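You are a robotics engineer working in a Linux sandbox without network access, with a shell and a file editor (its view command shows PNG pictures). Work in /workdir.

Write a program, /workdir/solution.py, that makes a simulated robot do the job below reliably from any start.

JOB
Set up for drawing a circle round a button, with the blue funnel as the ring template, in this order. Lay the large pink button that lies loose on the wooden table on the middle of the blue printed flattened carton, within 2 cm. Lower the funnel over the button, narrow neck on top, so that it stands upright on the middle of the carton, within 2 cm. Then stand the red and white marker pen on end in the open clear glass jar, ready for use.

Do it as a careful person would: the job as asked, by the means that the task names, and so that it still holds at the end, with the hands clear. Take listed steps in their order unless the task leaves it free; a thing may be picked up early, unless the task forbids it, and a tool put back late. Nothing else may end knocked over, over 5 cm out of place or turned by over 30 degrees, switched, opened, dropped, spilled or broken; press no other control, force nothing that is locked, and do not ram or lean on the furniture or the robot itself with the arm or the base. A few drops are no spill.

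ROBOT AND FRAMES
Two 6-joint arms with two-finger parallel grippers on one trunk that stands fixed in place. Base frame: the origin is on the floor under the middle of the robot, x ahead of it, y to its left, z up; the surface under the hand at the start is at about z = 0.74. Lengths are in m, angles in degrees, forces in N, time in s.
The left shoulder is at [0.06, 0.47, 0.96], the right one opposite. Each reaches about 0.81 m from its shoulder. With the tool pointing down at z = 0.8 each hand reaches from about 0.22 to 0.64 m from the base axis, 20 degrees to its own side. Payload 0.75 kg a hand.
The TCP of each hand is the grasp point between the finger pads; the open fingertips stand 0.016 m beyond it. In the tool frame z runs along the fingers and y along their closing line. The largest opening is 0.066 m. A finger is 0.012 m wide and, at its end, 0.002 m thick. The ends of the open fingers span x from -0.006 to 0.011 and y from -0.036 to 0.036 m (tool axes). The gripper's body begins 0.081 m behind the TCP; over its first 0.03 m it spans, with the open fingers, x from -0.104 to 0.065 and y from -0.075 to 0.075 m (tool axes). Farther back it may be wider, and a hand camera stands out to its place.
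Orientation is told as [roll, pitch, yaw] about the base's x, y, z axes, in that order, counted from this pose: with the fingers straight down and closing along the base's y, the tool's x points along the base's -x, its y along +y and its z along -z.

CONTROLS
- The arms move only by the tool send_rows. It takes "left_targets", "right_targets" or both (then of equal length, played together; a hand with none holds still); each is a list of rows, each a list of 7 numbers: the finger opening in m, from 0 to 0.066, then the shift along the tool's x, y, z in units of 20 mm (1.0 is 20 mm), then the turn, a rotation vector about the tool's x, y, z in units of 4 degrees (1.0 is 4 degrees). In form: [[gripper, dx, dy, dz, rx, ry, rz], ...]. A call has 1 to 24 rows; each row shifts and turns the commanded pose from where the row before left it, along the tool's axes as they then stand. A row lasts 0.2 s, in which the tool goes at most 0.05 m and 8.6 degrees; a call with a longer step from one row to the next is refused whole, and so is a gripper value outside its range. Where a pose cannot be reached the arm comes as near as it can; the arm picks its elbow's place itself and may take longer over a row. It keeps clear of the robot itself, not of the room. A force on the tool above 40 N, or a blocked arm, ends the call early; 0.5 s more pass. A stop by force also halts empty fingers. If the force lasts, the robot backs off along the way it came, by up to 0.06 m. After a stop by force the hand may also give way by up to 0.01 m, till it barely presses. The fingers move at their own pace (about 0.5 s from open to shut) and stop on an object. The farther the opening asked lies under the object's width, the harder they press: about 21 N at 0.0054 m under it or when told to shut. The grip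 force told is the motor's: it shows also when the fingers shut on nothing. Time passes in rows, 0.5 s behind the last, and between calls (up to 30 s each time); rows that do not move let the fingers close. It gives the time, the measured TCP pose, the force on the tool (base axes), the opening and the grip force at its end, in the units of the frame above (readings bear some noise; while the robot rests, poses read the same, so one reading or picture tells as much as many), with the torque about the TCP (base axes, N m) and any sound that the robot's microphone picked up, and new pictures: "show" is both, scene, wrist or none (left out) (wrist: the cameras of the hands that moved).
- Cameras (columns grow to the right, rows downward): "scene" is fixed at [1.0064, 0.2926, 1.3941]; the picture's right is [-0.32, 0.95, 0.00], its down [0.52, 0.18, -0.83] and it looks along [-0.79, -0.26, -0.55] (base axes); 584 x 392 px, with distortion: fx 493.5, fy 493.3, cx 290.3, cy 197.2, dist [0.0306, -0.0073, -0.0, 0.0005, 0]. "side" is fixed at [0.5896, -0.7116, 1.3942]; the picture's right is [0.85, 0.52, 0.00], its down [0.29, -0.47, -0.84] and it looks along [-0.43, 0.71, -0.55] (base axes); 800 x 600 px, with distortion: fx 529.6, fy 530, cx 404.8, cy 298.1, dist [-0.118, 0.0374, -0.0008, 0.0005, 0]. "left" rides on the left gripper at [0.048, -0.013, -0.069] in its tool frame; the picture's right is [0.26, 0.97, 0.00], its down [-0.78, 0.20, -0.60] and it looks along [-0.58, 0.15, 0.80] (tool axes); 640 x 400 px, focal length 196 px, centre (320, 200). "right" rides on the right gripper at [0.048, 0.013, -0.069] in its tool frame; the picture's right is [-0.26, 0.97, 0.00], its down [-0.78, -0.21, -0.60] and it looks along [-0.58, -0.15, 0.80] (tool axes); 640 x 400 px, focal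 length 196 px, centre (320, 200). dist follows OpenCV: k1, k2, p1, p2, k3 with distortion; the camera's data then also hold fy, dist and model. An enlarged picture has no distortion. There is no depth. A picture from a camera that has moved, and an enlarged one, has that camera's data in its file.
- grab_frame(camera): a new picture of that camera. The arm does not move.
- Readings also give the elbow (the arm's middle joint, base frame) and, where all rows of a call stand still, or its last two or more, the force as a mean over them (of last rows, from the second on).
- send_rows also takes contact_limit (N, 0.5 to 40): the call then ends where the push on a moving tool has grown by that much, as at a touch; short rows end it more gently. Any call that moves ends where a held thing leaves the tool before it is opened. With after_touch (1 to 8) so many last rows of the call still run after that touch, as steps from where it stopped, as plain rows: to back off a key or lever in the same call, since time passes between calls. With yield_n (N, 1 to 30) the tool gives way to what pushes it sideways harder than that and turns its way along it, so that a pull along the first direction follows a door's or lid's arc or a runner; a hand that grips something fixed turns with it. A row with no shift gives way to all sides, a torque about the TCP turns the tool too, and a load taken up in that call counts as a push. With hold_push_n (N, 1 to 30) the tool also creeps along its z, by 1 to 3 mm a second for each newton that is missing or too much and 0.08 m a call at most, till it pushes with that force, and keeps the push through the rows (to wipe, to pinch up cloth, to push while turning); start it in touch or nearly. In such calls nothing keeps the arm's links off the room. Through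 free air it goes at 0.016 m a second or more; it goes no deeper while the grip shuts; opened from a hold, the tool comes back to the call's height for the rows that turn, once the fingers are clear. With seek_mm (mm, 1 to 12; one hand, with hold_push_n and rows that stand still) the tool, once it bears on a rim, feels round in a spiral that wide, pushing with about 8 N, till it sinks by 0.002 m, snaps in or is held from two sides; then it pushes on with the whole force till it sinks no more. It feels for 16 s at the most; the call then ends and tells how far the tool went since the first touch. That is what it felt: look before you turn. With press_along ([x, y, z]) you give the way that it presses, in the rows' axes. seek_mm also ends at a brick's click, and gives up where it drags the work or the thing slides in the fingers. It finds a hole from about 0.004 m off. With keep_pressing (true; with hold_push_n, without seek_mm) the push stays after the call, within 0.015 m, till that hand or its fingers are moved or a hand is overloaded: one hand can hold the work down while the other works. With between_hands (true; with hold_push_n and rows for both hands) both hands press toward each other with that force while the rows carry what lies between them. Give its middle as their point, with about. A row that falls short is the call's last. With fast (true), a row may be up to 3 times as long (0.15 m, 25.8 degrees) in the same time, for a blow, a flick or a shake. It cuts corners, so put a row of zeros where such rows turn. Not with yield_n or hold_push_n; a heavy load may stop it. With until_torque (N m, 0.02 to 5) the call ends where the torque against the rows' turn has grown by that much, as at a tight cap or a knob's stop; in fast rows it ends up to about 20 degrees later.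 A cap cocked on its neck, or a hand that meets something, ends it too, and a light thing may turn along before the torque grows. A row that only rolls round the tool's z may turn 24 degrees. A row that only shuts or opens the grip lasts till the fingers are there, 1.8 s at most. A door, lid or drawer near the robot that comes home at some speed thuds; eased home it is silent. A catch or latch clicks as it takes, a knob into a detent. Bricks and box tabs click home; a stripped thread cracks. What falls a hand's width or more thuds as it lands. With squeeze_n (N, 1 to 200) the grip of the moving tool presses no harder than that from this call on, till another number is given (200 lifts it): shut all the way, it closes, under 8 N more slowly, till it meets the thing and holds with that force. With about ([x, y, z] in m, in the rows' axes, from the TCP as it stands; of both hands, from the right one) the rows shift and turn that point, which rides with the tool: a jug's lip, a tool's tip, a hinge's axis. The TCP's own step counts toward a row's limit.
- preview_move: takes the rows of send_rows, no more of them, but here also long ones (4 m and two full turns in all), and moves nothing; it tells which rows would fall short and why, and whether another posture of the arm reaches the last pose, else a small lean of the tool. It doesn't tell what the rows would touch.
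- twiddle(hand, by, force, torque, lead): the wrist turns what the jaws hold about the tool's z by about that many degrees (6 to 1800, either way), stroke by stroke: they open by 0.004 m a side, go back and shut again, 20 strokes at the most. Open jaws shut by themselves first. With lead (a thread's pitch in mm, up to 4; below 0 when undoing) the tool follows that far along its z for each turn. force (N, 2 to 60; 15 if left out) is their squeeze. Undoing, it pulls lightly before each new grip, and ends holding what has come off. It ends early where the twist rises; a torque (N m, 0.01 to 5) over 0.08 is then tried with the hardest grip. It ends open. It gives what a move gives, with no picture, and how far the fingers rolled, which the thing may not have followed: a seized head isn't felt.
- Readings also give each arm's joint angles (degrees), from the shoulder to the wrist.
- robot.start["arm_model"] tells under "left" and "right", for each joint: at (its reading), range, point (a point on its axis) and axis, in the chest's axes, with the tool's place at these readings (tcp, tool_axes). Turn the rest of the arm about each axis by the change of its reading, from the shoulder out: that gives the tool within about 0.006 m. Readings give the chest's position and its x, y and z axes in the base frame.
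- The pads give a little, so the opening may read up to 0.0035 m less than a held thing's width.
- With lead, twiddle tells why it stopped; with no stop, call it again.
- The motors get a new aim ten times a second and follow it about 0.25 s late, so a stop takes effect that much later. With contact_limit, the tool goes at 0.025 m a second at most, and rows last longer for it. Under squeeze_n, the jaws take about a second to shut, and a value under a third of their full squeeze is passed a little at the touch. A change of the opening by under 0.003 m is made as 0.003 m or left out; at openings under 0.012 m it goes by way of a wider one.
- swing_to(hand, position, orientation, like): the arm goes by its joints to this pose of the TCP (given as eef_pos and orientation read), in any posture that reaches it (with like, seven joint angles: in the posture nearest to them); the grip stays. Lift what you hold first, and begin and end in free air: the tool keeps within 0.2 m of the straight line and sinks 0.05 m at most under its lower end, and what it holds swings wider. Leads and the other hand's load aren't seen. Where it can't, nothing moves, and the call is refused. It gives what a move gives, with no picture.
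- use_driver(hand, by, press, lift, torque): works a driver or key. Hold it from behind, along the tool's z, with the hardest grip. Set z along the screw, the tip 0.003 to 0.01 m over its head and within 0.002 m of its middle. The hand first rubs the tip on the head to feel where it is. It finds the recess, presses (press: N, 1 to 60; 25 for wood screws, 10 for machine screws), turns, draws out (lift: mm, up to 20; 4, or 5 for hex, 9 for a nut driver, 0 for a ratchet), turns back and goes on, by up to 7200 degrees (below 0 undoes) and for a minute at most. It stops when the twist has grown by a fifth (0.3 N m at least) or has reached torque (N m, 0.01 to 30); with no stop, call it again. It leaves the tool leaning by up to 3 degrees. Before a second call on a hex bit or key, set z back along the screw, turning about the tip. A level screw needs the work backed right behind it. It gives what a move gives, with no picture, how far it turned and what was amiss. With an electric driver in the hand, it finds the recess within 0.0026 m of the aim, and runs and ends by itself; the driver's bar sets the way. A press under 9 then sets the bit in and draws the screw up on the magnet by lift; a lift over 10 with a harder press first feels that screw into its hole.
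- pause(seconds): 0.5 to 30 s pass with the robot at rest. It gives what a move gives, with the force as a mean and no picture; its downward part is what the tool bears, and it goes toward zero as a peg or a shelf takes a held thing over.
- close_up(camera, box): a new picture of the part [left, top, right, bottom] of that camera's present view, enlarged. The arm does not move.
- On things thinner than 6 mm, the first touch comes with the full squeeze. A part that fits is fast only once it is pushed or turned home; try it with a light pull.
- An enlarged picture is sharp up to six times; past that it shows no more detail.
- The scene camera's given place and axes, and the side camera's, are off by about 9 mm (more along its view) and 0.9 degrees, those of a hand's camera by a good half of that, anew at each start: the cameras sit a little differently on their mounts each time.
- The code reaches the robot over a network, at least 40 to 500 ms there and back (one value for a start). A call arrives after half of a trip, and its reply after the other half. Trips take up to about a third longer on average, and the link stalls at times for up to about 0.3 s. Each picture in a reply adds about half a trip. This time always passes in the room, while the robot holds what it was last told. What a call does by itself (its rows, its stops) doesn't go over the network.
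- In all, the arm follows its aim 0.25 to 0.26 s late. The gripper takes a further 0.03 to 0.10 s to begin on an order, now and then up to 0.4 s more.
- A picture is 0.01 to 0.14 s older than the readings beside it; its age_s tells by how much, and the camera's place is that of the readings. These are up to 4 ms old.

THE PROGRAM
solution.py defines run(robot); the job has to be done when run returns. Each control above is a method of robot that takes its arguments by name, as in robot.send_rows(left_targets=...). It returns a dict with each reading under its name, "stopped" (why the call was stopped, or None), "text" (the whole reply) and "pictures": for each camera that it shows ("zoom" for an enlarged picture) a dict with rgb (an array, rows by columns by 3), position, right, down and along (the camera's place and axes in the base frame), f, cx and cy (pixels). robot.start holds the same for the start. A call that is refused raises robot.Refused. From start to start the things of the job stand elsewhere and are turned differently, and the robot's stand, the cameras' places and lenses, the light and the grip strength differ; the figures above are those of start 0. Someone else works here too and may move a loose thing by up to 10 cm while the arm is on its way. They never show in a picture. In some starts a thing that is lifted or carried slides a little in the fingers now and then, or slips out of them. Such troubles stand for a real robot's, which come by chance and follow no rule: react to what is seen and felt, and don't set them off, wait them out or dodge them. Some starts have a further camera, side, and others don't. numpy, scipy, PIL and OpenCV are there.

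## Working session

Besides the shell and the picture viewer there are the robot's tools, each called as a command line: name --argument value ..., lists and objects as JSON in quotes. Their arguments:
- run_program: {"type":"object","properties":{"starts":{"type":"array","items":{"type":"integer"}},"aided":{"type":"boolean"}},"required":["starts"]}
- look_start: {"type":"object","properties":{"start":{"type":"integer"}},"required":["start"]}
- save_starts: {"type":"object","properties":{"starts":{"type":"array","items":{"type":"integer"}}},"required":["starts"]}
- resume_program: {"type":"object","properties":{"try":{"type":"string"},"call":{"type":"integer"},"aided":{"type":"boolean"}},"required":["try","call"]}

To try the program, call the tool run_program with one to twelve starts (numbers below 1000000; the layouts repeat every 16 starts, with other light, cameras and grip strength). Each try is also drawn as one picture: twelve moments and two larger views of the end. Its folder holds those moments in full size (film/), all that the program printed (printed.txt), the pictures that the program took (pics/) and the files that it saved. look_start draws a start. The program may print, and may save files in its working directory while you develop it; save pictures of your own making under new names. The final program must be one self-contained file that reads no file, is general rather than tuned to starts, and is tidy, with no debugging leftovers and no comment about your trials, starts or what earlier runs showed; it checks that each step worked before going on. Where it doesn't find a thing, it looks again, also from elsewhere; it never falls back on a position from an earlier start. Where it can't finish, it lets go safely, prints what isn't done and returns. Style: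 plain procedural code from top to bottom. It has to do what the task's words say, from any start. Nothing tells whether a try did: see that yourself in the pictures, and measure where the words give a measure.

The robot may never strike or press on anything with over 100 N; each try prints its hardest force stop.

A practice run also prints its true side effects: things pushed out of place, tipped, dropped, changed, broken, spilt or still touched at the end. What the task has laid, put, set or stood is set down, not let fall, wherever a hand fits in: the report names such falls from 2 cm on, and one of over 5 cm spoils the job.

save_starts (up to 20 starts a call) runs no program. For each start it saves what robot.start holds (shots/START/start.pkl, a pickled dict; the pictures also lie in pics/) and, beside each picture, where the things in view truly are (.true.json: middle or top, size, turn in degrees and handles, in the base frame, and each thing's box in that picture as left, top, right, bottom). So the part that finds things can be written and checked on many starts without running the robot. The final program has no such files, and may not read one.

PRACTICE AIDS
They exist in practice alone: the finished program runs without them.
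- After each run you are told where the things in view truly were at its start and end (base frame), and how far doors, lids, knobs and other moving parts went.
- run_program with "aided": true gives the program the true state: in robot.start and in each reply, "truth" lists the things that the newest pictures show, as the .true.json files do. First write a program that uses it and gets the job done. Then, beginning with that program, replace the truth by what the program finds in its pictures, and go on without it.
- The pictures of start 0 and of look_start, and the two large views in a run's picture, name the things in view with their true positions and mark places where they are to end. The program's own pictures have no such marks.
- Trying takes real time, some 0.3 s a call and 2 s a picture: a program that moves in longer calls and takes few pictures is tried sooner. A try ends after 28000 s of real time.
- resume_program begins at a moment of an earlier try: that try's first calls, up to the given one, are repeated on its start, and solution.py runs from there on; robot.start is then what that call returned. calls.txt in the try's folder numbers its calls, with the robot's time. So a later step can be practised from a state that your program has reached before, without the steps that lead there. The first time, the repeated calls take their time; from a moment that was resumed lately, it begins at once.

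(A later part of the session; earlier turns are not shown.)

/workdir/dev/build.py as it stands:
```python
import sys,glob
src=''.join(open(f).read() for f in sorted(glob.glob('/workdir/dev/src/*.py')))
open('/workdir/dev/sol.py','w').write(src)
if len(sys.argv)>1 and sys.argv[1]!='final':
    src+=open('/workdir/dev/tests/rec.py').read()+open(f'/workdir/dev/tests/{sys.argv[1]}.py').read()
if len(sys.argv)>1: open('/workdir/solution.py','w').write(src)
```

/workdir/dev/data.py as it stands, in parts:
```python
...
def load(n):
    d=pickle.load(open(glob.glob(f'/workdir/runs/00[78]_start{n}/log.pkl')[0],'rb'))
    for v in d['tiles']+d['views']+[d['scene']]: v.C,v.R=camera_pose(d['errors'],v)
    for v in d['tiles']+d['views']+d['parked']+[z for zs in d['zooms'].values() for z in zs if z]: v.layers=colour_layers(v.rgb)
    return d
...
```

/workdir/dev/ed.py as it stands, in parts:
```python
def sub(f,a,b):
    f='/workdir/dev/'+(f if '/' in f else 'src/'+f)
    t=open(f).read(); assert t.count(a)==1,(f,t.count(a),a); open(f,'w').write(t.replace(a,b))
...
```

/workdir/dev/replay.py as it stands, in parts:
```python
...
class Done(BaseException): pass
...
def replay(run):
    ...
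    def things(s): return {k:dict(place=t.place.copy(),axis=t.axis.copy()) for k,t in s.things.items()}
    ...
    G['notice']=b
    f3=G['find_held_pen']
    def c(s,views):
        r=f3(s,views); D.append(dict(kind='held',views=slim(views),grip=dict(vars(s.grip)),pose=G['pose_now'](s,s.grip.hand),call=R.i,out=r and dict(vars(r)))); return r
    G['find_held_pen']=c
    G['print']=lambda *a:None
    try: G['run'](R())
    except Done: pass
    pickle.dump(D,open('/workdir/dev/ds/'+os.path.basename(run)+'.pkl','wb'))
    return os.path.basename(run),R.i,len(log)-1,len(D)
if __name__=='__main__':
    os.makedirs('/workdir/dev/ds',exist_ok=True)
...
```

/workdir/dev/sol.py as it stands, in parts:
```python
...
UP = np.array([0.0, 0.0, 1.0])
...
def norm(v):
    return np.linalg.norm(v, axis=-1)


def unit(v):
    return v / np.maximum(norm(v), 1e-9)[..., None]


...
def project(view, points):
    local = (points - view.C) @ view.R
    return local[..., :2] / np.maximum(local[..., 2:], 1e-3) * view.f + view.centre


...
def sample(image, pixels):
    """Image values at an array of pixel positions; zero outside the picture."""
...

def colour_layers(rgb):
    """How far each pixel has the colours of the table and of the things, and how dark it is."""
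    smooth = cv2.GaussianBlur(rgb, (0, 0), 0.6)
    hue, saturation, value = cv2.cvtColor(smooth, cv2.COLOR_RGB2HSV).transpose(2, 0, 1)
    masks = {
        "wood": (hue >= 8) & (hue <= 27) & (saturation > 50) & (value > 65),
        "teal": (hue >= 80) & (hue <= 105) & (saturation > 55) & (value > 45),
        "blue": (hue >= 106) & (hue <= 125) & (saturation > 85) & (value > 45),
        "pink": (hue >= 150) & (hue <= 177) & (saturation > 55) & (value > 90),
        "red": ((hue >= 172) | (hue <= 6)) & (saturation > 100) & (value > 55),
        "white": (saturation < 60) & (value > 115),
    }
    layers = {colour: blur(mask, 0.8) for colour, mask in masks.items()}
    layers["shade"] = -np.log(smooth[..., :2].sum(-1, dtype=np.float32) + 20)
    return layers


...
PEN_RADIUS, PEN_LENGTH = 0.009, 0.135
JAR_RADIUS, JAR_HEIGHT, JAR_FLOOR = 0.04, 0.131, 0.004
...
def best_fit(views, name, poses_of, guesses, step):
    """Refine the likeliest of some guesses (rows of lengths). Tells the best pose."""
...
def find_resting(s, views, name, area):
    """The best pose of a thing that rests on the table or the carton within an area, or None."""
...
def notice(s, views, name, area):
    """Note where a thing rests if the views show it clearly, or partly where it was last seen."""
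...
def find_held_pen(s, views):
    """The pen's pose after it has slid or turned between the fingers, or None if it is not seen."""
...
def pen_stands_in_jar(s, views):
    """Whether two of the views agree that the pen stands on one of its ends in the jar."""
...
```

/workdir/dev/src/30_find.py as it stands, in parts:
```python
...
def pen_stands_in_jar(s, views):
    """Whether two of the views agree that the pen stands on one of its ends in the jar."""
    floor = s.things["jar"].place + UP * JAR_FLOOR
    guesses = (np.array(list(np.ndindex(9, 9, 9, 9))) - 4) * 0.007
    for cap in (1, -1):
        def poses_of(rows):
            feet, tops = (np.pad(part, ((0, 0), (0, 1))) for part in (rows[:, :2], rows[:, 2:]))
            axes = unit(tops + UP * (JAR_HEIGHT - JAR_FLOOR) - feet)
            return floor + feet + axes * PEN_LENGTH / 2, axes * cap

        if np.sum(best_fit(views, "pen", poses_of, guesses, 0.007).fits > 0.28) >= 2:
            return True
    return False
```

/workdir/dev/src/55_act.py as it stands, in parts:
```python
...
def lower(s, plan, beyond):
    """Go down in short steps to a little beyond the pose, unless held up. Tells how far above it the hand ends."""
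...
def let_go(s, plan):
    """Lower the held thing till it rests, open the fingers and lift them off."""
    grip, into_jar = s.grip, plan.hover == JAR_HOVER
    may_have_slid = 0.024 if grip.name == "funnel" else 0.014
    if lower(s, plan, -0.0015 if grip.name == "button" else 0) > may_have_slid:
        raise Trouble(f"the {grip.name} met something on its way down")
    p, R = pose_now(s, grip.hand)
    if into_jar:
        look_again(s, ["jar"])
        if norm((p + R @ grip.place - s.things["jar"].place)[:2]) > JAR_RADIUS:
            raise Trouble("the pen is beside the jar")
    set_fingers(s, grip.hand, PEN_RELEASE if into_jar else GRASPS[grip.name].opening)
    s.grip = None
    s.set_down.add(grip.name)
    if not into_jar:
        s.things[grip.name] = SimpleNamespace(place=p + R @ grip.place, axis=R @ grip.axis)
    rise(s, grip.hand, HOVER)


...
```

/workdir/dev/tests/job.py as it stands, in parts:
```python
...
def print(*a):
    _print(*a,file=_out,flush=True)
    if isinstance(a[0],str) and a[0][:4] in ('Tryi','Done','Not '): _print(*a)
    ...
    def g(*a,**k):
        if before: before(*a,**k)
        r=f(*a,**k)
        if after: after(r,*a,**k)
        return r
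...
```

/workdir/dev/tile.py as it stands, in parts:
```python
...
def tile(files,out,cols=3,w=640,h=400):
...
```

```bash
cd /workdir; grep -n -A200 'NEXT pen' runs/024_start2019/dev.txt | sed -n '10,110p' | cut -c1-190; grep -n -i force runs/024_start2019/calls.txt | head; cat dev/replay.txt | wc -l
```

```text
35- 304 #188   held pen [ 0.  0. -0.] turn -0.0 [0.33 0.61 0.78]
36- 304 #188   ASIDE left p [0.499  0.1685 0.7561] az 60 tilt 0 flip 1 cost 0.7
37- 304 #188 lower left p [0.499  0.1685 0.7561] az 60 tilt 0 flip 1 cost 0.7
38-       20:(-1.1 -1.3 -2.2|4) 12:(-1.1 -1.3 0.7|6) 5:(-0.8 -1.5 0.4|5) -0:(-1.1 1.3 -0.6|7) left -0.6
39- 314 #194   fingers 0.038 0.029 0.1 [0.4961 0.1702 0.7555]
40- 328 #208   notice button False None  moved -1.0 None
41: 328 #213 NEXT pen button 2.9 funnel 1.5
42- 348 #221 lower left p [0.4672 0.1173 0.7545] az 60 tilt 40 flip 1 cost 2.3
43-       20:(0.2 -0.6 0.9|6) 12:(-0.4 0.1 -1.4|7) 5:(-0.3 -0.5 -0.8|7) 0:(-0.2 -1.1 0.4|6) left 0.4
44- 359 #228   fingers 0 0.019 31.7 [0.467  0.1156 0.7546]
45- 363 #230   carry 47 top 198 room 28
46- 375 #241   held pen [-0. -0.  0.] turn 0.0 [-0.    0.7   0.34]
47- 375 #241 lower left p [0.4719 0.3116 0.8773] az -100 tilt 50 flip 0 cost 3.8
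48-       20:(0.4 -0.9 0.4|5) 12:(-0.9 -0.8 -0.0|5) 5:(-0.9 -0.8 -0.3|6) 0:(-1.4 -0.7 -0.0|6) left -0.0
49- 393 #254   KEPT jar [ 0.08  0.75 -0.15]
50- 393 #254   notice jar True [0.4677 0.3069 0.74  ] hd 0 moved 14.3 [0.06 0.58 0.12]
51- 396 #255   fingers 0.029 0.0289 0.0 [0.4717 0.3111 0.8763]
52- 412 #268   notice button False None  moved -1.0 None
53-   in jar [0.4698 0.3031 0.8115] axis [ 0.     -0.0241  0.9997] [0.23 0.77 0.21]
54-   in jar [0.48   0.3081 0.8084] axis [-0.1873 -0.2349 -0.9538] [0.3  0.09 0.  ]
55- 423 #278   SEARCH pen
56- 423 #293   notice pen False [0.6361 0.2351 0.749 ] hd 154 moved -1.0 0.23
57- 548 #344   notice pen False [0.4718 0.3093 0.749 ] hd -118 moved -1.0 0.29
58-Trying again: the pen is not to be seen
59- 562 #356   notice button False None  moved -1.0 None
60-   in jar [0.4691 0.3021 0.8115] axis [ 0.0138 -0.0052  0.9999] [0.22 0.76 0.2 ]
61-   in jar [0.4799 0.3072 0.8084] axis [-0.1856 -0.2366 -0.9537] [0.33 0.09 0.  ]
62- 574 #366   SEARCH pen
63- 574 #380   notice pen False [0.5308 0.3988 0.749 ] hd 64 moved -1.0 0.54
64- 696 #431   notice pen False [0.4578 0.3519 0.749 ] hd 109 moved -1.0 0.25
65-Trying again: the pen is not to be seen
66- 710 #443   notice button False None  moved -1.0 None
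67-   in jar [0.4691 0.3022 0.8115] axis [ 0.0138 -0.0052  0.9999] [0.23 0.77 0.2 ]
68-   in jar [0.4801 0.3082 0.8084] axis [-0.1905 -0.2332 -0.9536] [0.31 0.1  0.  ]
69- 721 #453   SEARCH pen
70- 721 #467   notice pen False [0.5313 0.3994 0.749 ] hd 64 moved -1.0 0.55
71- 844 #518   notice pen False [0.4543 0.3491 0.749 ] hd 111 moved -1.0 0.19
72-Trying again: the pen is not to be seen
73- 857 #530   notice button False None  moved -1.0 None
74-   in jar [0.4691 0.3021 0.8115] axis [ 0.0103 -0.0069  0.9999] [0.22 0.76 0.2 ]
75-   in jar [0.4799 0.3072 0.8084] axis [-0.1873 -0.2349 -0.9538] [0.33 0.09 0.  ]
76- 869 #540   SEARCH pen
77- 869 #554   notice pen True [0.5313 0.3996 0.749 ] hd 64 moved -1.0 0.55
78: 869 #554 NEXT pen button 3.5 funnel 1.6
79- 891 #560   anchor left z 0.80 [0. 0. 0.] [0. 0. 0.]
80- 891 #560   notice pen True [0.531  0.3993 0.749 ] hd 63 moved 0.4 [0.55 0.  ]
81- 891 #560   KEPT jar [0.6  0.11]
82- 891 #560   notice jar True [0.4789 0.327  0.74  ] hd 0 moved 7.1 [0.66 0.14]
83- 891 #560 lower left p [0.5575 0.4511 0.758 ] az -117 tilt 45 flip 0 cost 1.5
84-       20:(2.9 0.1 1.5|6) 12:(3.3 0.0 2.4|5) 5:(0.6 -0.5 0.6|5) 0:(-0.8 -0.8 -1.2|8) left -1.2
85- 901 #567   fingers 0 0.0 23.5 [0.5569 0.4503 0.7573]
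86-Trying again: the fingers missed the pen
87- 903 #568   fingers 0.038 0.038 0.0 [0.5569 0.4503 0.7573]
88- 920 #582   notice button False None  moved -1.0 None
89-   in jar [0.469  0.302  0.8115] axis [ 0.0103 -0.0103  0.9999] [0.22 0.76 0.21]
90-   in jar [0.4799 0.3073 0.8084] axis [-0.1889 -0.2333 -0.9539] [0.32 0.1  0.  ]
91- 931 #592   SEARCH pen
92- 931 #607   notice pen False [0.6238 0.2513 0.749 ] hd 166 moved -1.0 0.32
93-1056 #658   notice pen False [0.4713 0.3091 0.749 ] hd -118 moved -1.0 0.29
94-Trying again: the pen is not to be seen
95-1071 #670   notice button False None  moved -1.0 None
96-   in jar [0.4698 0.303  0.8115] axis [-0.     -0.0241  0.9997] [0.23 0.77 0.22]
97-   in jar [0.4802 0.3086 0.8084] axis [-0.1905 -0.2332 -0.9536] [0.33 0.1  0.  ]
98-1082 #680   SEARCH pen
99-1082 #694   notice pen False [0.5315 0.3996 0.749 ] hd 63 moved -1.0 0.55
100-1206 #745   notice pen False [0.4573 0.3489 0.749 ] hd 107 moved -1.0 0.27
101-Trying again: the pen is not to be seen
102-1221 #757   notice button False None  moved -1.0 None
103-   in jar [0.4692 0.3023 0.8115] axis [ 0.0086 -0.0121  0.9999] [0.22 0.77 0.21]
104-   in jar [0.4799 0.3072 0.8084] axis [-0.1856 -0.2366 -0.9537] [0.31 0.09 0.  ]
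105-1232 #767   SEARCH pen
106-1232 #781   notice pen False [0.5313 0.3998 0.749 ] hd 64 moved -1.0 0.55
107-1356 #832   notice pen False [0.4593 0.3502 0.749 ] hd 105 moved -1.0 0.27
108-Trying again: the pen is not to be seen
109-1370 #844   notice button False None  moved -1.0 None
110-   in jar [0.469  0.302  0.8115] axis [ 0.0103 -0.0103  0.9999] [0.22 0.76 0.22]
111-   in jar [0.4799 0.3075 0.8084] axis [-0.1889 -0.2333 -0.9539] [0.34 0.09 0.01]
112-1381 #854   SEARCH pen
113-1381 #868   notice pen True [0.5315 0.3996 0.749 ] hd 64 moved -1.0 0.55
114:1381 #868 NEXT pen button 3.8 funnel 2.0
115-1403 #874   anchor left z 0.80 [0. 0. 0.] [0. 0. 0.]
116-1403 #874   notice pen True [0.531  0.3996 0.749 ] hd 63 moved 0.5 [0.55 0.  ]
117-1403 #874   KEPT jar [0.63 0.12]
118-1403 #874   notice jar True [0.478  0.3277 0.74  ] hd 0 moved 7.8 [0.59 0.14]
119-1403 #874 lower left p [0.5575 0.4513 0.758 ] az -117 tilt 45 flip 0 cost 1.5
120-       20:(3.0 -0.3 0.6|6) 12:(2.5 -0.3 1.3|5) 5:(-0.4 -0.6 -1.8|5) 0:(-0.6 -0.7 -0.5|9) left -0.5
121-1413 #881   fingers 0 0.0 23.3 [0.5562 0.4516 0.7566]
122-Trying again: the fingers missed the pen
123-1415 #882   fingers 0.038 0.0377 0.0 [0.5568 0.4511 0.7568]
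124-1432 #896   notice button False None  moved -1.0 None
125-   in jar [0.4692 0.3022 0.8115] axis [ 0.0121 -0.0069  0.9999] [0.23 0.76 0.22]
126-   in jar [0.4799 0.3073 0.8084] axis [-0.1873 -0.2349 -0.9538] [0.33 0.1  0.  ]
127-1443 #906   SEARCH pen
128-1443 #921   notice pen False [0.6295 0.2458 0.749 ] hd 162 moved -1.0 0.26
129-1567 #972   notice pen False [0.4571 0.3489 0.749 ] hd 107 moved -1.0 0.27
130-Trying again: the pen is not to be seen
131-1582 #983   notice button False None  moved -1.0 None
132-   in jar [0.4692 0.3023 0.8115] axis [ 0.0103 -0.0121  0.9999] [0.22 0.76 0.21]
133-   in jar [0.4799 0.3077 0.8084] axis [-0.1889 -0.2333 -0.9539] [0.32 0.09 0.  ]
134-1593 #993   SEARCH pen
135-1593 #1007   notice pen False [0.5317 0.3994 0.749 ] hd 64 moved -1.0 0.54
31
```

```bash
cd /workdir; python3 - <<'E'
import pickle,numpy as np
np.set_printoptions(suppress=True,precision=3,linewidth=200)
L=pickle.load(open('runs/024_start2019/log.pkl','rb'))
for i,(n,k,r) in enumerate(L):
    if r.get('stopped'):
        print(i,n,r['t'],r['stopped'],list(k), len(list(k.values())[0]))
        for j in range(i-3,i+4):
            r=L[j][2]; print(j,L[j][0],[x for x in L[j][1]],r['t'],*[ (r[h+'_eef_pos'],r[h+'_ft_force'],r[h+'_joint angles']) for h in ('left','right') if h+'_targets' in L[j][1]])
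E
sed -n 1,36p runs/024_start2019/dev.txt | cut -c1-190; tail -3 dev/replay.txt; awk '$2!=$3' dev/replay.txt
```

```text
194 send_rows 314.5 stopped in row 1 (left hand): the force on the tool passed its limit at 40 N (the readings are from after the stop); the commanded pose is now the measured one ['left_targets'] 3
191 send_rows ['left_targets'] 311.5 ([0.4984, 0.1663, 0.7699], [2.3, -2.6, 5.7], [34.4, 48.6, 0.0, 70.1, 0.8, 59.7, -83.7])
192 send_rows ['left_targets'] 312.5 ([0.4986, 0.1667, 0.7622], [3.1, -1.9, 5.3], [34.4, 49.4, 0.0, 70.1, 0.8, 58.8, -83.7])
193 send_rows ['left_targets'] 313.6 ([0.4982, 0.169, 0.7571], [-17.2, 11.9, 7.1], [34.3, 50.1, 0.0, 70.0, 0.4, 58.8, -83.6])
194 send_rows ['left_targets'] 314.5 ([0.4971, 0.17, 0.7564], [15.0, -10.4, -3.4], [34.4, 50.1, 0.0, 70.0, 0.3, 59.3, -83.7])
195 send_rows ['left_targets'] 316.9 ([0.4982, 0.1689, 0.8096], [-2.6, 1.2, -7.9], [34.4, 44.9, 0.0, 68.8, 0.4, 65.3, -83.8])
196 send_rows ['right_targets'] 319.9 ([0.1739, -0.3021, 1.1026], [2.0, 7.5, 5.7], [54.9, -44.4, 0.0, 120.9, 1.0, 80.4, 2.7])
197 send_rows ['left_targets'] 325.4 ([0.237, 0.2488, 1.0452], [8.7, -8.8, 2.9], [51.6, -27.5, 0.0, 121.6, -0.4, 65.4, -14.3])
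misfit 0.0004 matches 14 [-0.2  0.3  0.  -0.8 -0.2 -2.7] [ 0.5  0.2  0.  -0.4  1.2 -1.6]
 114 #49   notice carton True [ 0.5403 -0.0322  0.744 ] hd 13 moved -1.0 0.79
 114 #49   notice button True [ 0.6394 -0.2244  0.74  ] hd 0 moved -1.0 1.0
 114 #49   notice funnel True [ 0.5288 -0.3387  0.74  ] hd 0 moved -1.0 0.78
 114 #49   notice pen True [0.4856 0.1839 0.749 ] hd -67 moved -1.0 1.0
 114 #49   notice jar True [0.4759 0.32   0.74  ] hd 0 moved -1.0 0.82
 134 #59   notice button True [ 0.64   -0.2249  0.74  ] hd 0 moved 0.8 [0.69 0.56 0.  ]
 134 #64 NEXT button button 217.0 funnel 305.5
 154 #72 lower right p [ 0.6377 -0.2249  0.7579] az 15 tilt 25 flip 0 cost 1.9
       12:(-0.7 -0.7 -0.1|4) 5:(-2.0 -1.2 -3.4|5) -2:(0.2 -0.2 2.1|7) -2:(0.1 -0.2 1.2|9) left -0.3
 166 #80   fingers 0 0.0194 31.9 [ 0.639  -0.2255  0.7574]
 170 #82   carry 7 top 35 room 45
 174 #87 lower right p [ 0.54   -0.0324  0.7619] az 40 tilt 25 flip 0 cost 1.0
       20:(0.5 1.6 2.0|4) 12:(0.7 1.9 2.2|5) 5:(0.7 1.9 3.2|5) 1:(-0.7 0.6 -1.5|5) left 0.0
 183 #93   fingers 0.038 0.0384 0.1 [ 0.5397 -0.0316  0.7625]
 197 #105   notice button True [ 0.5375 -0.0315  0.744 ] hd 0 moved 2.1 [0.79 0.65 0.  ]
 197 #109 NEXT funnel button 1.4 funnel 305.1
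 216 #117 lower right p [ 0.5268 -0.3384  0.8098] az 15 tilt 20 flip 0 cost 1.5
       20:(-1.6 -2.2 -2.4|3) 12:(-0.4 -1.7 0.6|5) 5:(0.7 -1.4 0.3|5) 0:(0.8 0.2 0.2|4) left 0.2
 227 #124   fingers 0 0.0562 12.6 [ 0.527  -0.3383  0.8081]
 231 #126   carry 21 top 37 room 86
 236 #131 lower right p [ 0.5353 -0.0322  0.8121] az 40 tilt 20 flip 0 cost 0.9
       20:(0.8 0.9 -0.2|5) 12:(0.6 0.6 -0.1|6) 5:(-0.2 -0.2 -0.4|5) -0:(0.3 -1.4 -0.2|5) left -0.2
 245 #137   fingers 0.066 0.066 0.1 [ 0.5358 -0.0337  0.811 ]
 259 #150   notice button False None  moved -1.0 None
 259 #154 NEXT pen button 2.3 funnel 1.7
 278 #162 lower left p [0.4869 0.1822 0.757 ] az -67 tilt 0 flip 0 cost 0.9
       20:(0.6 0.9 -0.0|6) 12:(0.8 0.8 -0.0|5) 5:(0.3 -0.0 -0.2|5) 0:(0.1 0.1 -0.1|5) left -0.1
 290 #169   fingers 0 0.0156 31.7 [0.4864 0.1831 0.756 ]
 292 #170   ASIDE left p [0.4989 0.1687 0.756 ] az -130 tilt 0 flip 0 cost 1.0
 292 #170   carry 22 top 35 room 20
 299 #179   held pen [-0.  0.  0.] turn -0.0 [0.3  0.7  0.72]
 299 #179   ASIDE left p [0.4991 0.1685 0.7561] az 60 tilt 0 flip 1 cost 0.7
 299 #179   carry 4 top 39 room 36
 304 #188   held pen [ 0.  0. -0.] turn -0.0 [0.33 0.61 0.78]
 304 #188   ASIDE left p [0.499  0.1685 0.7561] az 60 tilt 0 flip 1 cost 0.7
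020_start60 215 215 39
020_start62 271 271 51
020_start65 300 300 66
```

```bash
cd /workdir; cat dev/src/40_motion.py; export OMP_NUM_THREADS=1; python3 dev/replay.py runs/024_start2019
```

```text
# ---------------------------------------------------------------- moving the arms

OPEN = 0.066
PARKED = np.array([55.0, -44.0, 121.0, 0.0, 80.0, 0.0])


def joints_now(s, hand):
    return read_joints(s.reply, hand) + s.errors[hand + " joints"]


def pose_now(s, hand):
    return true_pose(s.errors, hand, joints_now(s, hand))


def reach(s, hand, p, R):
    base = s.errors[hand + " base"]
    lean = rot_vec(-base[:3])
    return joints_for(hand, SHOULDER[hand] + lean @ (p - SHOULDER[hand] - base[3:]), lean @ R)


def friction_band(hand, q):
    """How far each joint's command leads its reading while the joint rises and while it falls."""
    out = norm((tool_pose(hand, q)[0] - SHOULDER[hand])[:2])
    return (np.array([0.15, 0.85 - 0.9 * out, 0.3, 0.25, 0.35, 0.15]),
            np.array([-0.15, min(0.4 - 3.6 * out, -0.3), -0.5, -0.25, -0.35, -0.15]))


def follow(s, hand, path, step=0.03, rest=1, came_from=None):
    """Run through a list of joint angles, leading each joint by its friction.

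    With came_from, the goal of the move before, only half of that move's error is made up, so
    that the joints do not hunt to and fro.
    """
    q, offset = joints_now(s, hand), s.errors[hand + " joints"]
    last = q if came_from is None else came_from
    aim, rows = tool_pose(hand, (q + last) / 2 - offset + s.lead[hand]), []
    for goal in path:
        needed = np.where(goal > last, *friction_band(hand, goal))
        s.lead[hand] += (needed - s.lead[hand]) * 0.9 * np.clip(np.abs(goal - last) / 0.15 - 0.5, 0, 1)
        p, R = tool_pose(hand, goal - offset + s.lead[hand])
        shift, turn = p - aim[0], turn_of(aim[1].T @ R)
        count = int(max(norm(shift) / step, norm(turn) / min(8, 250 * step))) + 1
        for k in range(count):
            axes = aim[1] @ rot_vec(turn * k / count)
            rows.append([s.opening[hand], *(axes.T @ shift / count / 0.02), *(turn / count / 4)])
        aim, last = (p, R), goal
    rows += [[s.opening[hand], 0, 0, 0, 0, 0, 0]] * rest
    for first in range(0, len(rows), 24):
        s.reply = s.robot.send_rows(**{hand + "_targets": np.round(rows[first:first + 24], 5).tolist()})
        if s.reply["stopped"]:
            s.lead[hand] = np.zeros(6)
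            raise Trouble(s.reply["stopped"])


def joint_line(a, b, step=4.0):
    return list(np.linspace(a, b, int(np.abs(b - a).max() / step) + 2)[1:])
024_start2019 1060 1060 124
```

```bash
cd /workdir; cat > dev/p1.py <<'E'
"""colours inside and beside the pen, from the replayed views"""
import glob,pickle,cv2,numpy as np,sys
sys.path.insert(0,'/workdir/dev')
from sol import *
np.set_printoptions(suppress=True,precision=2,linewidth=200)
def load(v):
    rgb=cv2.imread(v['file'])[...,::-1].copy()
    return SimpleNamespace(**v,rgb=rgb,layers=colour_layers(rgb))
if __name__=='__main__':
  rows=[]
  for f in sorted(glob.glob('/workdir/dev/ds/*.pkl')):
    D=pickle.load(open(f,'rb'))
    d=[d for d in D if d['kind']=='jar'][-1]
    views=[load(v) for v in d['views']]
    floor=d['things']['jar']['place']+UP*JAR_FLOOR
    guesses = (np.array(list(np.ndindex(9, 9, 9, 9))) - 4) * 0.007
    out=[]
    for cap in (1,-1):
        def poses_of(rows):
            feet, tops = (np.pad(part, ((0, 0), (0, 1))) for part in (rows[:, :2], rows[:, 2:]))
            axes = unit(tops + UP * (JAR_HEIGHT - JAR_FLOOR) - feet)
            return floor + feet + axes * PEN_LENGTH / 2, axes * cap
        out.append(best_fit(views,'pen',poses_of,guesses,.007))
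    b=max(out,key=lambda o:o.fits.sum())
    line=f.split('start')[-1][:-4].rjust(5)
    for v in views:
        hsv=cv2.cvtColor(cv2.GaussianBlur(v.rgb,(0,0),.6),cv2.COLOR_RGB2HSV).astype(np.float32); hsv[...,0]=(hsv[...,0]+90)%180-90
        ac=unit(np.cross(b.axis,v.C-b.place))
        def med(a,b_,r): 
            P=b.place+np.outer(np.repeat(np.linspace(a,b_,6),2),b.axis)+np.outer(np.tile([-r,r],6),ac)
            return np.median(sample(hsv,project(v,P)),0).astype(int)
        c,w,o=med(.03,.058,.006),med(-.05,.01,.006),med(-.05,.05,.013)
        line+=' | %2d %3d %3d  w%3d %3d  o%2d %3d'%(*c,*w[1:],*o[:2])
    print(line,b.fits,flush=True)
E
export OMP_NUM_THREADS=1; python3 dev/p1.py 2>&1 | cut -c1-150
```

```text
   37 |  5 201 154  w 38 191  o18 159 |  5 196 152  w 31 188  o18 151 |  6 198 116  w 70 153  o17 161 [0.93 0.8  0.32]
   38 |  7 186 126  w 33 169  o17 129 |  1 184 128  w 15 178  o18 135 |  7 194 111  w 43 148  o16 145 [0.51 0.98 0.6 ]
   41 |  2 180 195  w 16 226  o18 150 |  2 182 165  w 23 206  o18 144 |  5 185 126  w 56 161  o18 137 [0.93 0.92 0.54]
   43 |  5 186 156  w 26 203  o18 145 |  4 199 164  w 30 199  o17 157 |  5 189 114  w 39 156  o19 140 [0.86 0.85 0.82]
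   44 |  4 187 151  w  8 195  o17 132 |  4 192 128  w  7 169  o17 143 |  5 184  87  w 14 121  o19 134 [0.94 0.95 0.68]
   45 |  2 184 173  w  0   0  o18 134 |  2 187 132  w 35 200  o17 147 |  4 187 100  w 38 125  o19 132 [0.56 0.89 0.78]
   46 |  1 187 136  w 16 171  o18 142 |  1 184  94  w 10 130  o19 124 |  4 193  95  w 62 132  o17 150 [0.98 0.76 0.55]
   47 |  2 188 157  w 88 149  o17 151 |  2 198 117  w 53 197  o17 157 |  4 203 106  w 79 128  o17 154 [0.61 0.76 0.35]
   49 |  4 184 142  w  9 182  o19 150 |  4 193 140  w  9 179  o19 136 |  9 183  97  w  9 117  o19 139 [0.98 0.98 0.51]
 1011 |  4 191 166  w 13 222  o20 140 |  3 194 127  w 35 166  o17 156 |  6 192  97  w 47 122  o18 146 [0.94 0.79 0.57]
 1014 |  2 190 168  w 22 212  o18 146 |  2 186 128  w 25 170  o18 142 |  4 193  91  w 50 112  o17 140 [0.99 0.84 0.41]
 1025 |  2 190 240  w 22 254  o16 161 |  2 195 136  w 38 185  o17 149 |  5 190  89  w 76 119  o17 149 [0.94 0.87 0.33]
 1027 |  4 187 117  w 46 142  o18 141 |  2 184  94  w 38 129  o18 134 |  4 219 120  w121 153  o13 184 [0.83 0.98 0.37]
 1034 |  3 186 170  w  5 221  o18 150 |  3 195 136  w 14 179  o18 147 |  8 185 110  w 41 145  o19 137 [1.   0.95 0.48]
 1039 |  2 189 191  w 32 230  o17 128 |  2 176 145  w 19 211  o18 134 |  3 185 134  w 49 174  o17 142 [0.93 0.97 0.81]
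 1041 |  2 196 145  w 52 184  o17 172 |  2 193 127  w 49 158  o18 146 |  5 200 109  w 80 139  o17 169 [0.81 0.82 0.32]
 1043 |  2 182 164  w 17 209  o18 136 |  1 177 135  w 19 183  o18 131 |  4 190 134  w 48 168  o17 138 [0.99 1.   0.63]
 1048 |  4 190 180  w 14 231  o18 150 |  3 169 172  w 10 200  o18 137 |  7 182  97  w 33 121  o17 150 [0.94 0.96 0.66]
 1052 |  4 141 247  w  2 255  o18 134 |  3 172 192  w 20 207  o18 135 |  5 178 150  w 20 200  o20 115 [0.85 0.88 0.82]
 1073 |  3 195 250  w 11 255  o18 163 |  3 193 185  w 22 217  o18 143 |  5 191 157  w 80 202  o18 142 [0.99 0.85 0.37]
 1075 |  3 189 140  w 31 142  o18 150 |  2 183 127  w 23 176  o20 131 |  5 200  96  w 63 134  o18 146 [0.89 0.93 0.46]
   48 |  1 188 180  w 29 205  o17 158 |  1 178 204  w 14 206  o18 139 |  5 181 136  w 56 157  o18 139 [0.94 0.96 0.51]
   50 |  1 177 206  w 10 224  o18 151 |  1 184 163  w 33 193  o19 133 |  5 193  88  w 97 118  o15 146 [0.98 0.81 0.4 ]
   52 |  0 170 142  w 33 205  o20 128 |  0 150 145  w 25 187  o17 124 |  4 195  96  w 43 129  o17 133 [0.94 0.94 0.61]
   53 |  4 185 201  w  5 247  o19 133 |  4 188 154  w  5 195  o20 127 |  5 187 149  w 23 189  o18 135 [0.99 0.97 0.83]
   54 |  6 185 157  w 17 217  o19 144 |  3 195 152  w 27 199  o18 146 |  8 190 112  w 25 153  o20 135 [0.83 0.96 0.67]
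   55 |  8 181  89  w 22 144  o19 131 |  4 188 102  w 17 140  o19 145 |  6 192 107  w 40 146  o18 138 [0.68 0.77 0.73]
   56 |  6 180 195  w 72 225  o17 159 |  5 191 185  w 37 199  o17 153 |  7 200 117  w 67 146  o17 151 [0.6  0.63 0.43]
   57 |  3 137 235  w 18 249  o20 130 |  2 155 211  w 14 213  o21 123 |  5 189 153  w 65 195  o18 145 [0.92 0.96 0.35]
   58 |  4 189 231  w  2 255  o18 158 |  4 197 194  w 23 213  o17 158 |  8 188 121  w 51 152  o18 142 [0.98 0.91 0.44]
   60 |  6 186 131  w 32 176  o18 130 |  4 203 137  w 60 187  o15 159 |  4 189 101  w 20 142  o17 135 [0.77 0.72 0.91]
   62 |  2 197 170  w 55 217  o16 158 |  2 186 150  w 34 195  o19 133 |  5 202  80  w 81 103  o18 153 [0.9  0.83 0.19]
   65 |  2 193 167  w 34 215  o19 153 |  2 190 128  w 25 172  o19 134 |  5 193 108  w 72 136  o17 157 [0.96 0.98 0.47]
 2019 |  4 182 142  w 67 137  o17 140 |  2 189 122  w 51 167  o18 155 |  5 205  93  w 92 124  o17 153 [0.22 0.76 0.21]
```

```bash
cd /workdir; cat dev/ed.py; python3 - <<'E'
import sys; sys.path.insert(0,'dev')
p='dev/src/20_camera.py'; t=open(p).read()
a=t.index('def colour_layers'); b=t.index('    layers = {colour')
t=t[:a]+'''def colour_layers(rgb):
    """How far each pixel has the colours of the table and of the things, and how dark it is."""
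    smooth = cv2.GaussianBlur(rgb, (0, 0), 0.6)
    hue, saturation, value = cv2.cvtColor(smooth, cv2.COLOR_RGB2HSV).transpose(2, 0, 1).astype(np.float32)
    masks = {
        "wood": (hue >= 8) & (hue <= 27) & (saturation > 50) & (value > 65),
        "teal": (hue >= 80) & (hue <= 105) & (saturation > 55) & (value > 45),
        "blue": (hue >= 106) & (hue <= 125) & (saturation > 85) & (value > 45),
        "pink": (hue >= 150) & (hue <= 177) & (saturation > 55) & (value > 90),
        # The pen's shady side takes on some of the wood's colour.
        "red": np.maximum(hue >= 172, np.clip((12 - hue) / 5, 0, 1)) * (saturation > 100) * (value > 55),
        "white": np.clip((120 - saturation) / 65, 0, 1) * np.clip((value - 80) / 35, 0, 1),
    }
'''+t[b:]
open(p,'w').write(t)
E
python3 dev/build.py; cat > dev/p2.py <<'E'
"""pen perception with the present code on the replayed views"""
from p1 import *
import sol
def one(f):
    D=pickle.load(open(f,'rb')); name=f.split('start')[-1][:-4]; out=[]
    for d in D:
        if d['kind']=='notice' and d['name']!='pen': continue
        if d['kind']=='notice' and len(d['views'])>12 and d['call']>60 and len([o for o in out if o[0]=='notice' and o[3]>12])>2: continue
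        views=[load(v) for v in d['views']]
        if d['kind']!='held': s=SimpleNamespace(things={k:SimpleNamespace(**t) for k,t in d['things'].items()})
        if d['kind']=='jar':
            got=[]; bf=sol.best_fit
            def spy(*a): r=bf(*a); got.append(r); return r
            sol.best_fit=spy; r=sol.pen_stands_in_jar(s,views); sol.best_fit=bf
            out.append(('jar',name,d['call'],len(views),d['r'],r,[g.fits for g in got]))
        elif d['kind']=='notice':
            found=find_resting(s,views,'pen',d['area']); r=notice(s,views,'pen',d['area'])
            o=d['out']
            out.append(('notice',name,d['call'],len(views),d['r'],r,found and np.sort(found.fits)[::-1][:3], o and np.sort(o['fits'])[::-1][:3],
                o and r and 1000*norm(o['place']-s.things['pen'].place), o and r and np.degrees(np.arccos(min(1,o['axis']@s.things['pen'].axis))),'pen' in d['things']))
        else:
            s=SimpleNamespace(grip=SimpleNamespace(**d['grip'])); pn=sol.pose_now; sol.pose_now=lambda s,h:d['pose']
            r=sol.find_held_pen(s,views); sol.pose_now=pn; o=d['out']
            out.append(('held',name,d['call'],len(views),bool(o),bool(r),r and r.fits,o and o['fits'],o and r and 1000*norm(o['place']-r.place),o and r and np.degrees(np.arccos(min(1,o['axis']@r.axis)))))
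    return out
if __name__=='__main__':
    from multiprocessing import Pool
    with Pool(2) as P: R=sum(P.map(one,sorted(glob.glob('/workdir/dev/ds/*.pkl')),1),[])
    pickle.dump(R,open('/workdir/dev/p2.pkl','wb'))
E
cd dev; export OMP_NUM_THREADS=1; time python3 p2.py; cat > p3.py <<'E'
import pickle,numpy as np
np.set_printoptions(suppress=True,precision=2,linewidth=200)
R=pickle.load(open('p2.pkl','rb'))
print('JAR'); 
for r in R:
    if r[0]=='jar' and not (r[1]=='2019' and r[2]>400): print(r[1],r[2],r[4],r[5],*r[6])
print('NOTICE odd')
N=[r for r in R if r[0]=='notice']
for r in N:
    if r[4]!=r[5] or (r[5] and (r[8]>1.5 or r[9]>1.5 or r[6][0]<.7 or len(r[6])<2 or r[6][1]<.4)) or (not r[5] and r[6] is not None and r[6][0]>.3): print(*[round(x,1) if isinstance(x,float) else x for x in r[1:]])
print(len(N))
print('HELD')
for r in R:
    if r[0]=='held' and (r[4]!=r[5] or (r[5] and (r[8]>1.5 or r[9]>1.5 or max(r[6])<.6))): print(*[round(x,1) if isinstance(x,float) else x for x in r[1:]])
E
python3 p3.py | cut -c1-140 | head -120
```

```text
def sub(f,a,b):
    f='/workdir/dev/'+(f if '/' in f else 'src/'+f)
    t=open(f).read(); assert t.count(a)==1,(f,t.count(a),a); open(f,'w').write(t.replace(a,b))
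def fn(f,name,new):
    import re
    f='/workdir/dev/src/'+f; t=open(f).read()
    m=re.search(r'^def '+name+r'\(.*?(?=\n\n\n|\n?\Z)',t,re.S|re.M); assert m,name
    if new: open(f,'w').write(t[:m.start()]+new.strip('\n')+t[m.end():])
    else: open(f,'w').write(t[:m.start()-3]+t[m.end():])
JAR
37 213 True True [ 0.8  0.  -0. ] [0.94 0.96 0.76]
38 230 True True [0.59 0.2  0.08] [0.58 0.99 0.86]
41 225 True True [0.94 0.96 0.83]
43 197 False False [ 0.    0.08 -0.  ] [0.   0.01 0.08]
43 280 True True [ 0.75 -0.02  0.01] [0.85 0.94 0.93]
44 297 False False [0.01 0.02 0.01] [-0.    0.06  0.01]
44 371 True True [ 0.79  0.   -0.  ] [0.96 0.98 0.89]
45 271 True True [0.56 0.97 0.93]
46 321 True True [0.99 0.88 0.82]
47 214 True True [0.77 0.87 0.75]
49 281 True True [0.02 0.   0.78] [1.   0.99 0.76]
1011 295 True True [0.23 0.22 0.21] [0.97 0.95 0.84]
1014 237 True True [0.98 0.95 0.79]
1025 266 True True [0.92 0.96 0.71]
1027 283 True True [0.93 0.99 0.43]
1034 290 True True [0.   0.   0.76] [1.   0.98 0.79]
1039 283 True True [0.88 0.99 0.95]
1041 308 True True [0.94 0.94 0.66]
1043 315 True True [0.99 1.   0.87]
1048 303 True True [ 0.79 -0.    0.  ] [0.95 0.96 0.9 ]
1052 298 False False [0.   0.1  0.02] [-0.    0.08  0.09]
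1052 385 True True [0.75 0.05 0.01] [0.77 0.81 0.81]
1073 369 True True [0.99 0.94 0.7 ]
1075 286 True True [0.91 0.97 0.8 ]
48 217 True True [0.98 0.96 0.76]
50 334 True True [0.99 0.92 0.6 ]
52 274 True True [0.93 0.96 0.88]
53 222 True True [0.24 0.22 0.26] [0.99 0.98 0.91]
54 227 True True [0.35 0.22 0.21] [0.88 0.9  0.86]
55 306 False False [0.   0.   0.08] [-0.01  0.01  0.18]
55 391 True True [0.35 0.11 0.27] [0.81 0.94 0.81]
56 267 True True [ 0.74 -0.    0.06] [0.76 0.91 0.73]
57 219 True True [0.93 0.94 0.75]
58 262 True True [0.24 0.22 0.25] [0.99 0.95 0.76]
60 215 True True [0.35 0.21 0.21] [0.87 0.93 0.93]
62 271 True True [0.97 0.95 0.59]
65 300 True True [0.96 0.99 0.75]
2019 275 False True [0.52 0.88 0.57]
2019 363 False True [0.54 0.87 0.57]
NOTICE odd
37 62 3 True True [0.68 0.66 0.3 ] [0.64 0.56 0.27] 0.2 0.2 True
37 85 3 True True [0.91 0.   0.  ] [ 0.88  0.   -0.  ] 0.2 0.2 True
37 109 3 True True [0.68 0.66 0.  ] [0.63 0.58 0.  ] 0.3 0.4 True
37 155 3 True True [0.69 0.65 0.25] [0.66 0.56 0.22] 0.3 0.2 True
38 87 3 True True [0.43 0.31 0.  ] [0.43 0.32 0.  ] 0.0 0.0 True
38 131 3 True True [0.43 0.34 0.  ] [0.39 0.29 0.  ] 0.0 0.0 True
41 88 3 True True [0.98 0.24 0.  ] [0.98 0.25 0.  ] 0.0 0.0 True
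41 141 3 True True [0.98 0.1  0.01] [0.99 0.1  0.01] 0.0 0.0 True
45 135 3 True True [0.96 0.33 0.06] [0.97 0.34 0.05] 0.0 0.0 True
49 84 3 True True [ 0.88  0.12 -0.  ] [0.87 0.12 0.  ] 0.2 0.4 True
49 129 3 True True [0.88 0.   0.  ] [0.87 0.   0.  ] 0.2 0.4 True
1011 136 3 True True [0.94 0.35 0.04] [0.91 0.35 0.03] 0.7 0.4 True
1014 135 3 True True [0.97 0.4  0.23] [0.97 0.39 0.24] 0.5 0.2 True
1025 87 3 True True [0.93 0.03 0.  ] [0.93 0.02 0.  ] 0.9 0.4 True
1025 132 3 True True [0.95 0.   0.  ] [0.92 0.   0.  ] 0.2 0.2 True
1027 222 3 True True [0.65 0.61 0.31] [0.69 0.57 0.04] 0.3 0.6 True
1034 64 3 True True [0.55 0.35 0.  ] [0.58 0.35 0.  ] 0.5 0.2 True
1034 112 3 True True [0.56 0.35 0.  ] [0.57 0.35 0.  ] 0.3 0.2 True
1034 160 3 True True [0.56 0.35 0.  ] [0.58 0.35 0.  ] 0.2 0.4 True
1039 226 3 True True [0.97 0.38 0.28] [1.   0.38 0.28] 0.2 0.0 True
1041 117 3 True True [0.84 0.05 0.  ] [0.78 0.05 0.  ] 0.0 0.0 True
1041 175 3 True True [0.86 0.   0.  ] [0.8 0.  0. ] 0.5 0.2 True
1048 65 3 True True [0.55 0.38 0.  ] [0.55 0.38 0.  ] 0.0 0.2 True
1048 115 3 True True [0.62 0.23 0.  ] [0.62 0.23 0.  ] 0.3 0.2 True
1048 169 3 True True [0.62 0.23 0.  ] [0.62 0.23 0.  ] 0.3 0.2 True
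1048 228 3 True True [0.8  0.67 0.42] [0.7  0.66 0.48] 1.1 1.7 True
1073 89 3 True True [0.88 0.21 0.  ] [0.87 0.21 0.  ] 0.0 0.0 True
1073 230 3 True True [0.88 0.   0.  ] [0.87 0.   0.  ] 0.0 0.0 True
48 84 3 True True [0.98 0.   0.  ] [0.97 0.   0.  ] 0.0 0.2 True
48 129 3 True True [0.98 0.   0.  ] [0.98 0.   0.  ] 0.4 0.0 True
50 237 3 True True [0.99 0.   0.  ] [0.99 0.   0.  ] 0.3 0.0 True
52 65 3 True True [0.63 0.41 0.  ] [0.67 0.42 0.  ] 0.0 0.0 True
52 112 3 True True [0.62 0.39 0.  ] [0.66 0.4  0.  ] 0.0 0.0 True
52 161 3 True True [0.61 0.33 0.  ] [0.65 0.34 0.  ] 0.2 0.2 True
53 88 3 True True [ 0.92  0.   -0.  ] [ 0.92  0.   -0.  ] 0.2 0.2 True
54 88 3 True True [0.94 0.35 0.  ] [0.96 0.36 0.  ] 0.2 0.2 True
54 134 3 True True [0.93 0.34 0.24] [0.95 0.3  0.24] 0.3 0.0 True
55 87 3 True True [0.99 0.03 0.  ] [0.99 0.03 0.  ] 0.2 0.0 True
55 189 3 True True [0.99 0.   0.  ] [0.99 0.   0.  ] 0.0 0.0 True
56 63 3 True True [0.77 0.25 0.  ] [0.74 0.25 0.  ] 0.0 0.0 True
56 157 3 True True [0.75 0.23 0.  ] [0.72 0.23 0.  ] 0.0 0.0 True
57 87 3 True True [0.95 0.11 0.  ] [0.96 0.09 0.  ] 0.2 0.1 True
57 132 3 True True [0.95 0.22 0.  ] [0.97 0.22 0.  ] 0.0 0.1 True
58 61 3 True True [ 0.62  0.4  -0.  ] [0.61 0.4  0.  ] 0.5 0.8 True
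58 105 3 True True [0.61 0.35 0.  ] [0.59 0.35 0.  ] 0.0 0.0 True
58 150 3 True True [0.62 0.4  0.  ] [0.61 0.4  0.  ] 0.2 0.4 True
65 87 3 True True [0.92 0.15 0.  ] [0.92 0.15 0.  ] 0.2 0.2 True
65 134 3 True True [0.91 0.   0.  ] [0.91 0.   0.  ] 0.0 0.2 True
2019 344 25 False False [0.33 0.33 0.23] False False False False
2019 380 12 False True [0.61 0.31 0.  ] False False False False
2019 467 12 False True [0.62 0.32 0.  ] False False False False
2019 554 12 True True [0.62 0.32 0.  ] [0.55 0.3  0.  ] 2.9 3.1 False
2019 560 2 True True [0.61 0.03] [0.55 0.  ] 3.0 2.9 True
2019 694 12 False True [0.62 0.32 0.  ] False False False False
2019 781 12 False True [0.61 0.3  0.  ] False False False False
2019 868 12 True True [0.62 0.31 0.  ] [0.55 0.31 0.  ] 3.3 3.1 False
2019 874 2 True True [0.6  0.02] [0.55 0.  ] 3.0 2.9 True
2019 1007 12 False True [0.61 0.3  0.  ] False False False False
301
HELD
38 182 3 True True [0.63 0.36 0.42] [0.58 0.44 0.34] 3.0 2.8
1011 260 3 True True [0.83 0.59 0.14] [0.88 0.78 0.01] 3.2 0.1
1075 242 3 True True [0.54 0.84 0.3 ] [0.78 0.93 0.19] 3.0 0.0
real	5m32.028s
user	10m23.469s
sys	0m2.100s
```

```bash
cd /workdir; python3 - <<'E'
import sys; sys.path.insert(0,'dev')
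from ed import *
sub('30_find.py','''    """Whether two of the views agree that the pen stands on one of its ends in the jar."""''','''    """Whether the pen stands on one of its ends in the jar. Two views must agree, unless it was set down there."""''')
sub('30_find.py','''        if np.sum(best_fit(views, "pen", poses_of, guesses, 0.007).fits > 0.28) >= 2:
''','''        fits = best_fit(views, "pen", poses_of, guesses, 0.007).fits
        if np.sum(fits > 0.3) >= 2 or ("pen" in s.set_down and fits.max() > 0.6):
''')
sub('55_act.py','''    if lower(s, plan, -0.0015 if grip.name == "button" else 0) > may_have_slid:
''','''    under_the_tips = 0 if into_jar or grip.name == "funnel" else 0.0015
    if lower(s, plan, -under_the_tips) > may_have_slid:
''')
E
python3 dev/build.py final; awk 'length>120' solution.py | wc -l; python3 -c "import ast;ast.parse(open('solution.py').read())"; cp solution.py dev/final_025.py
```

```text
0
```

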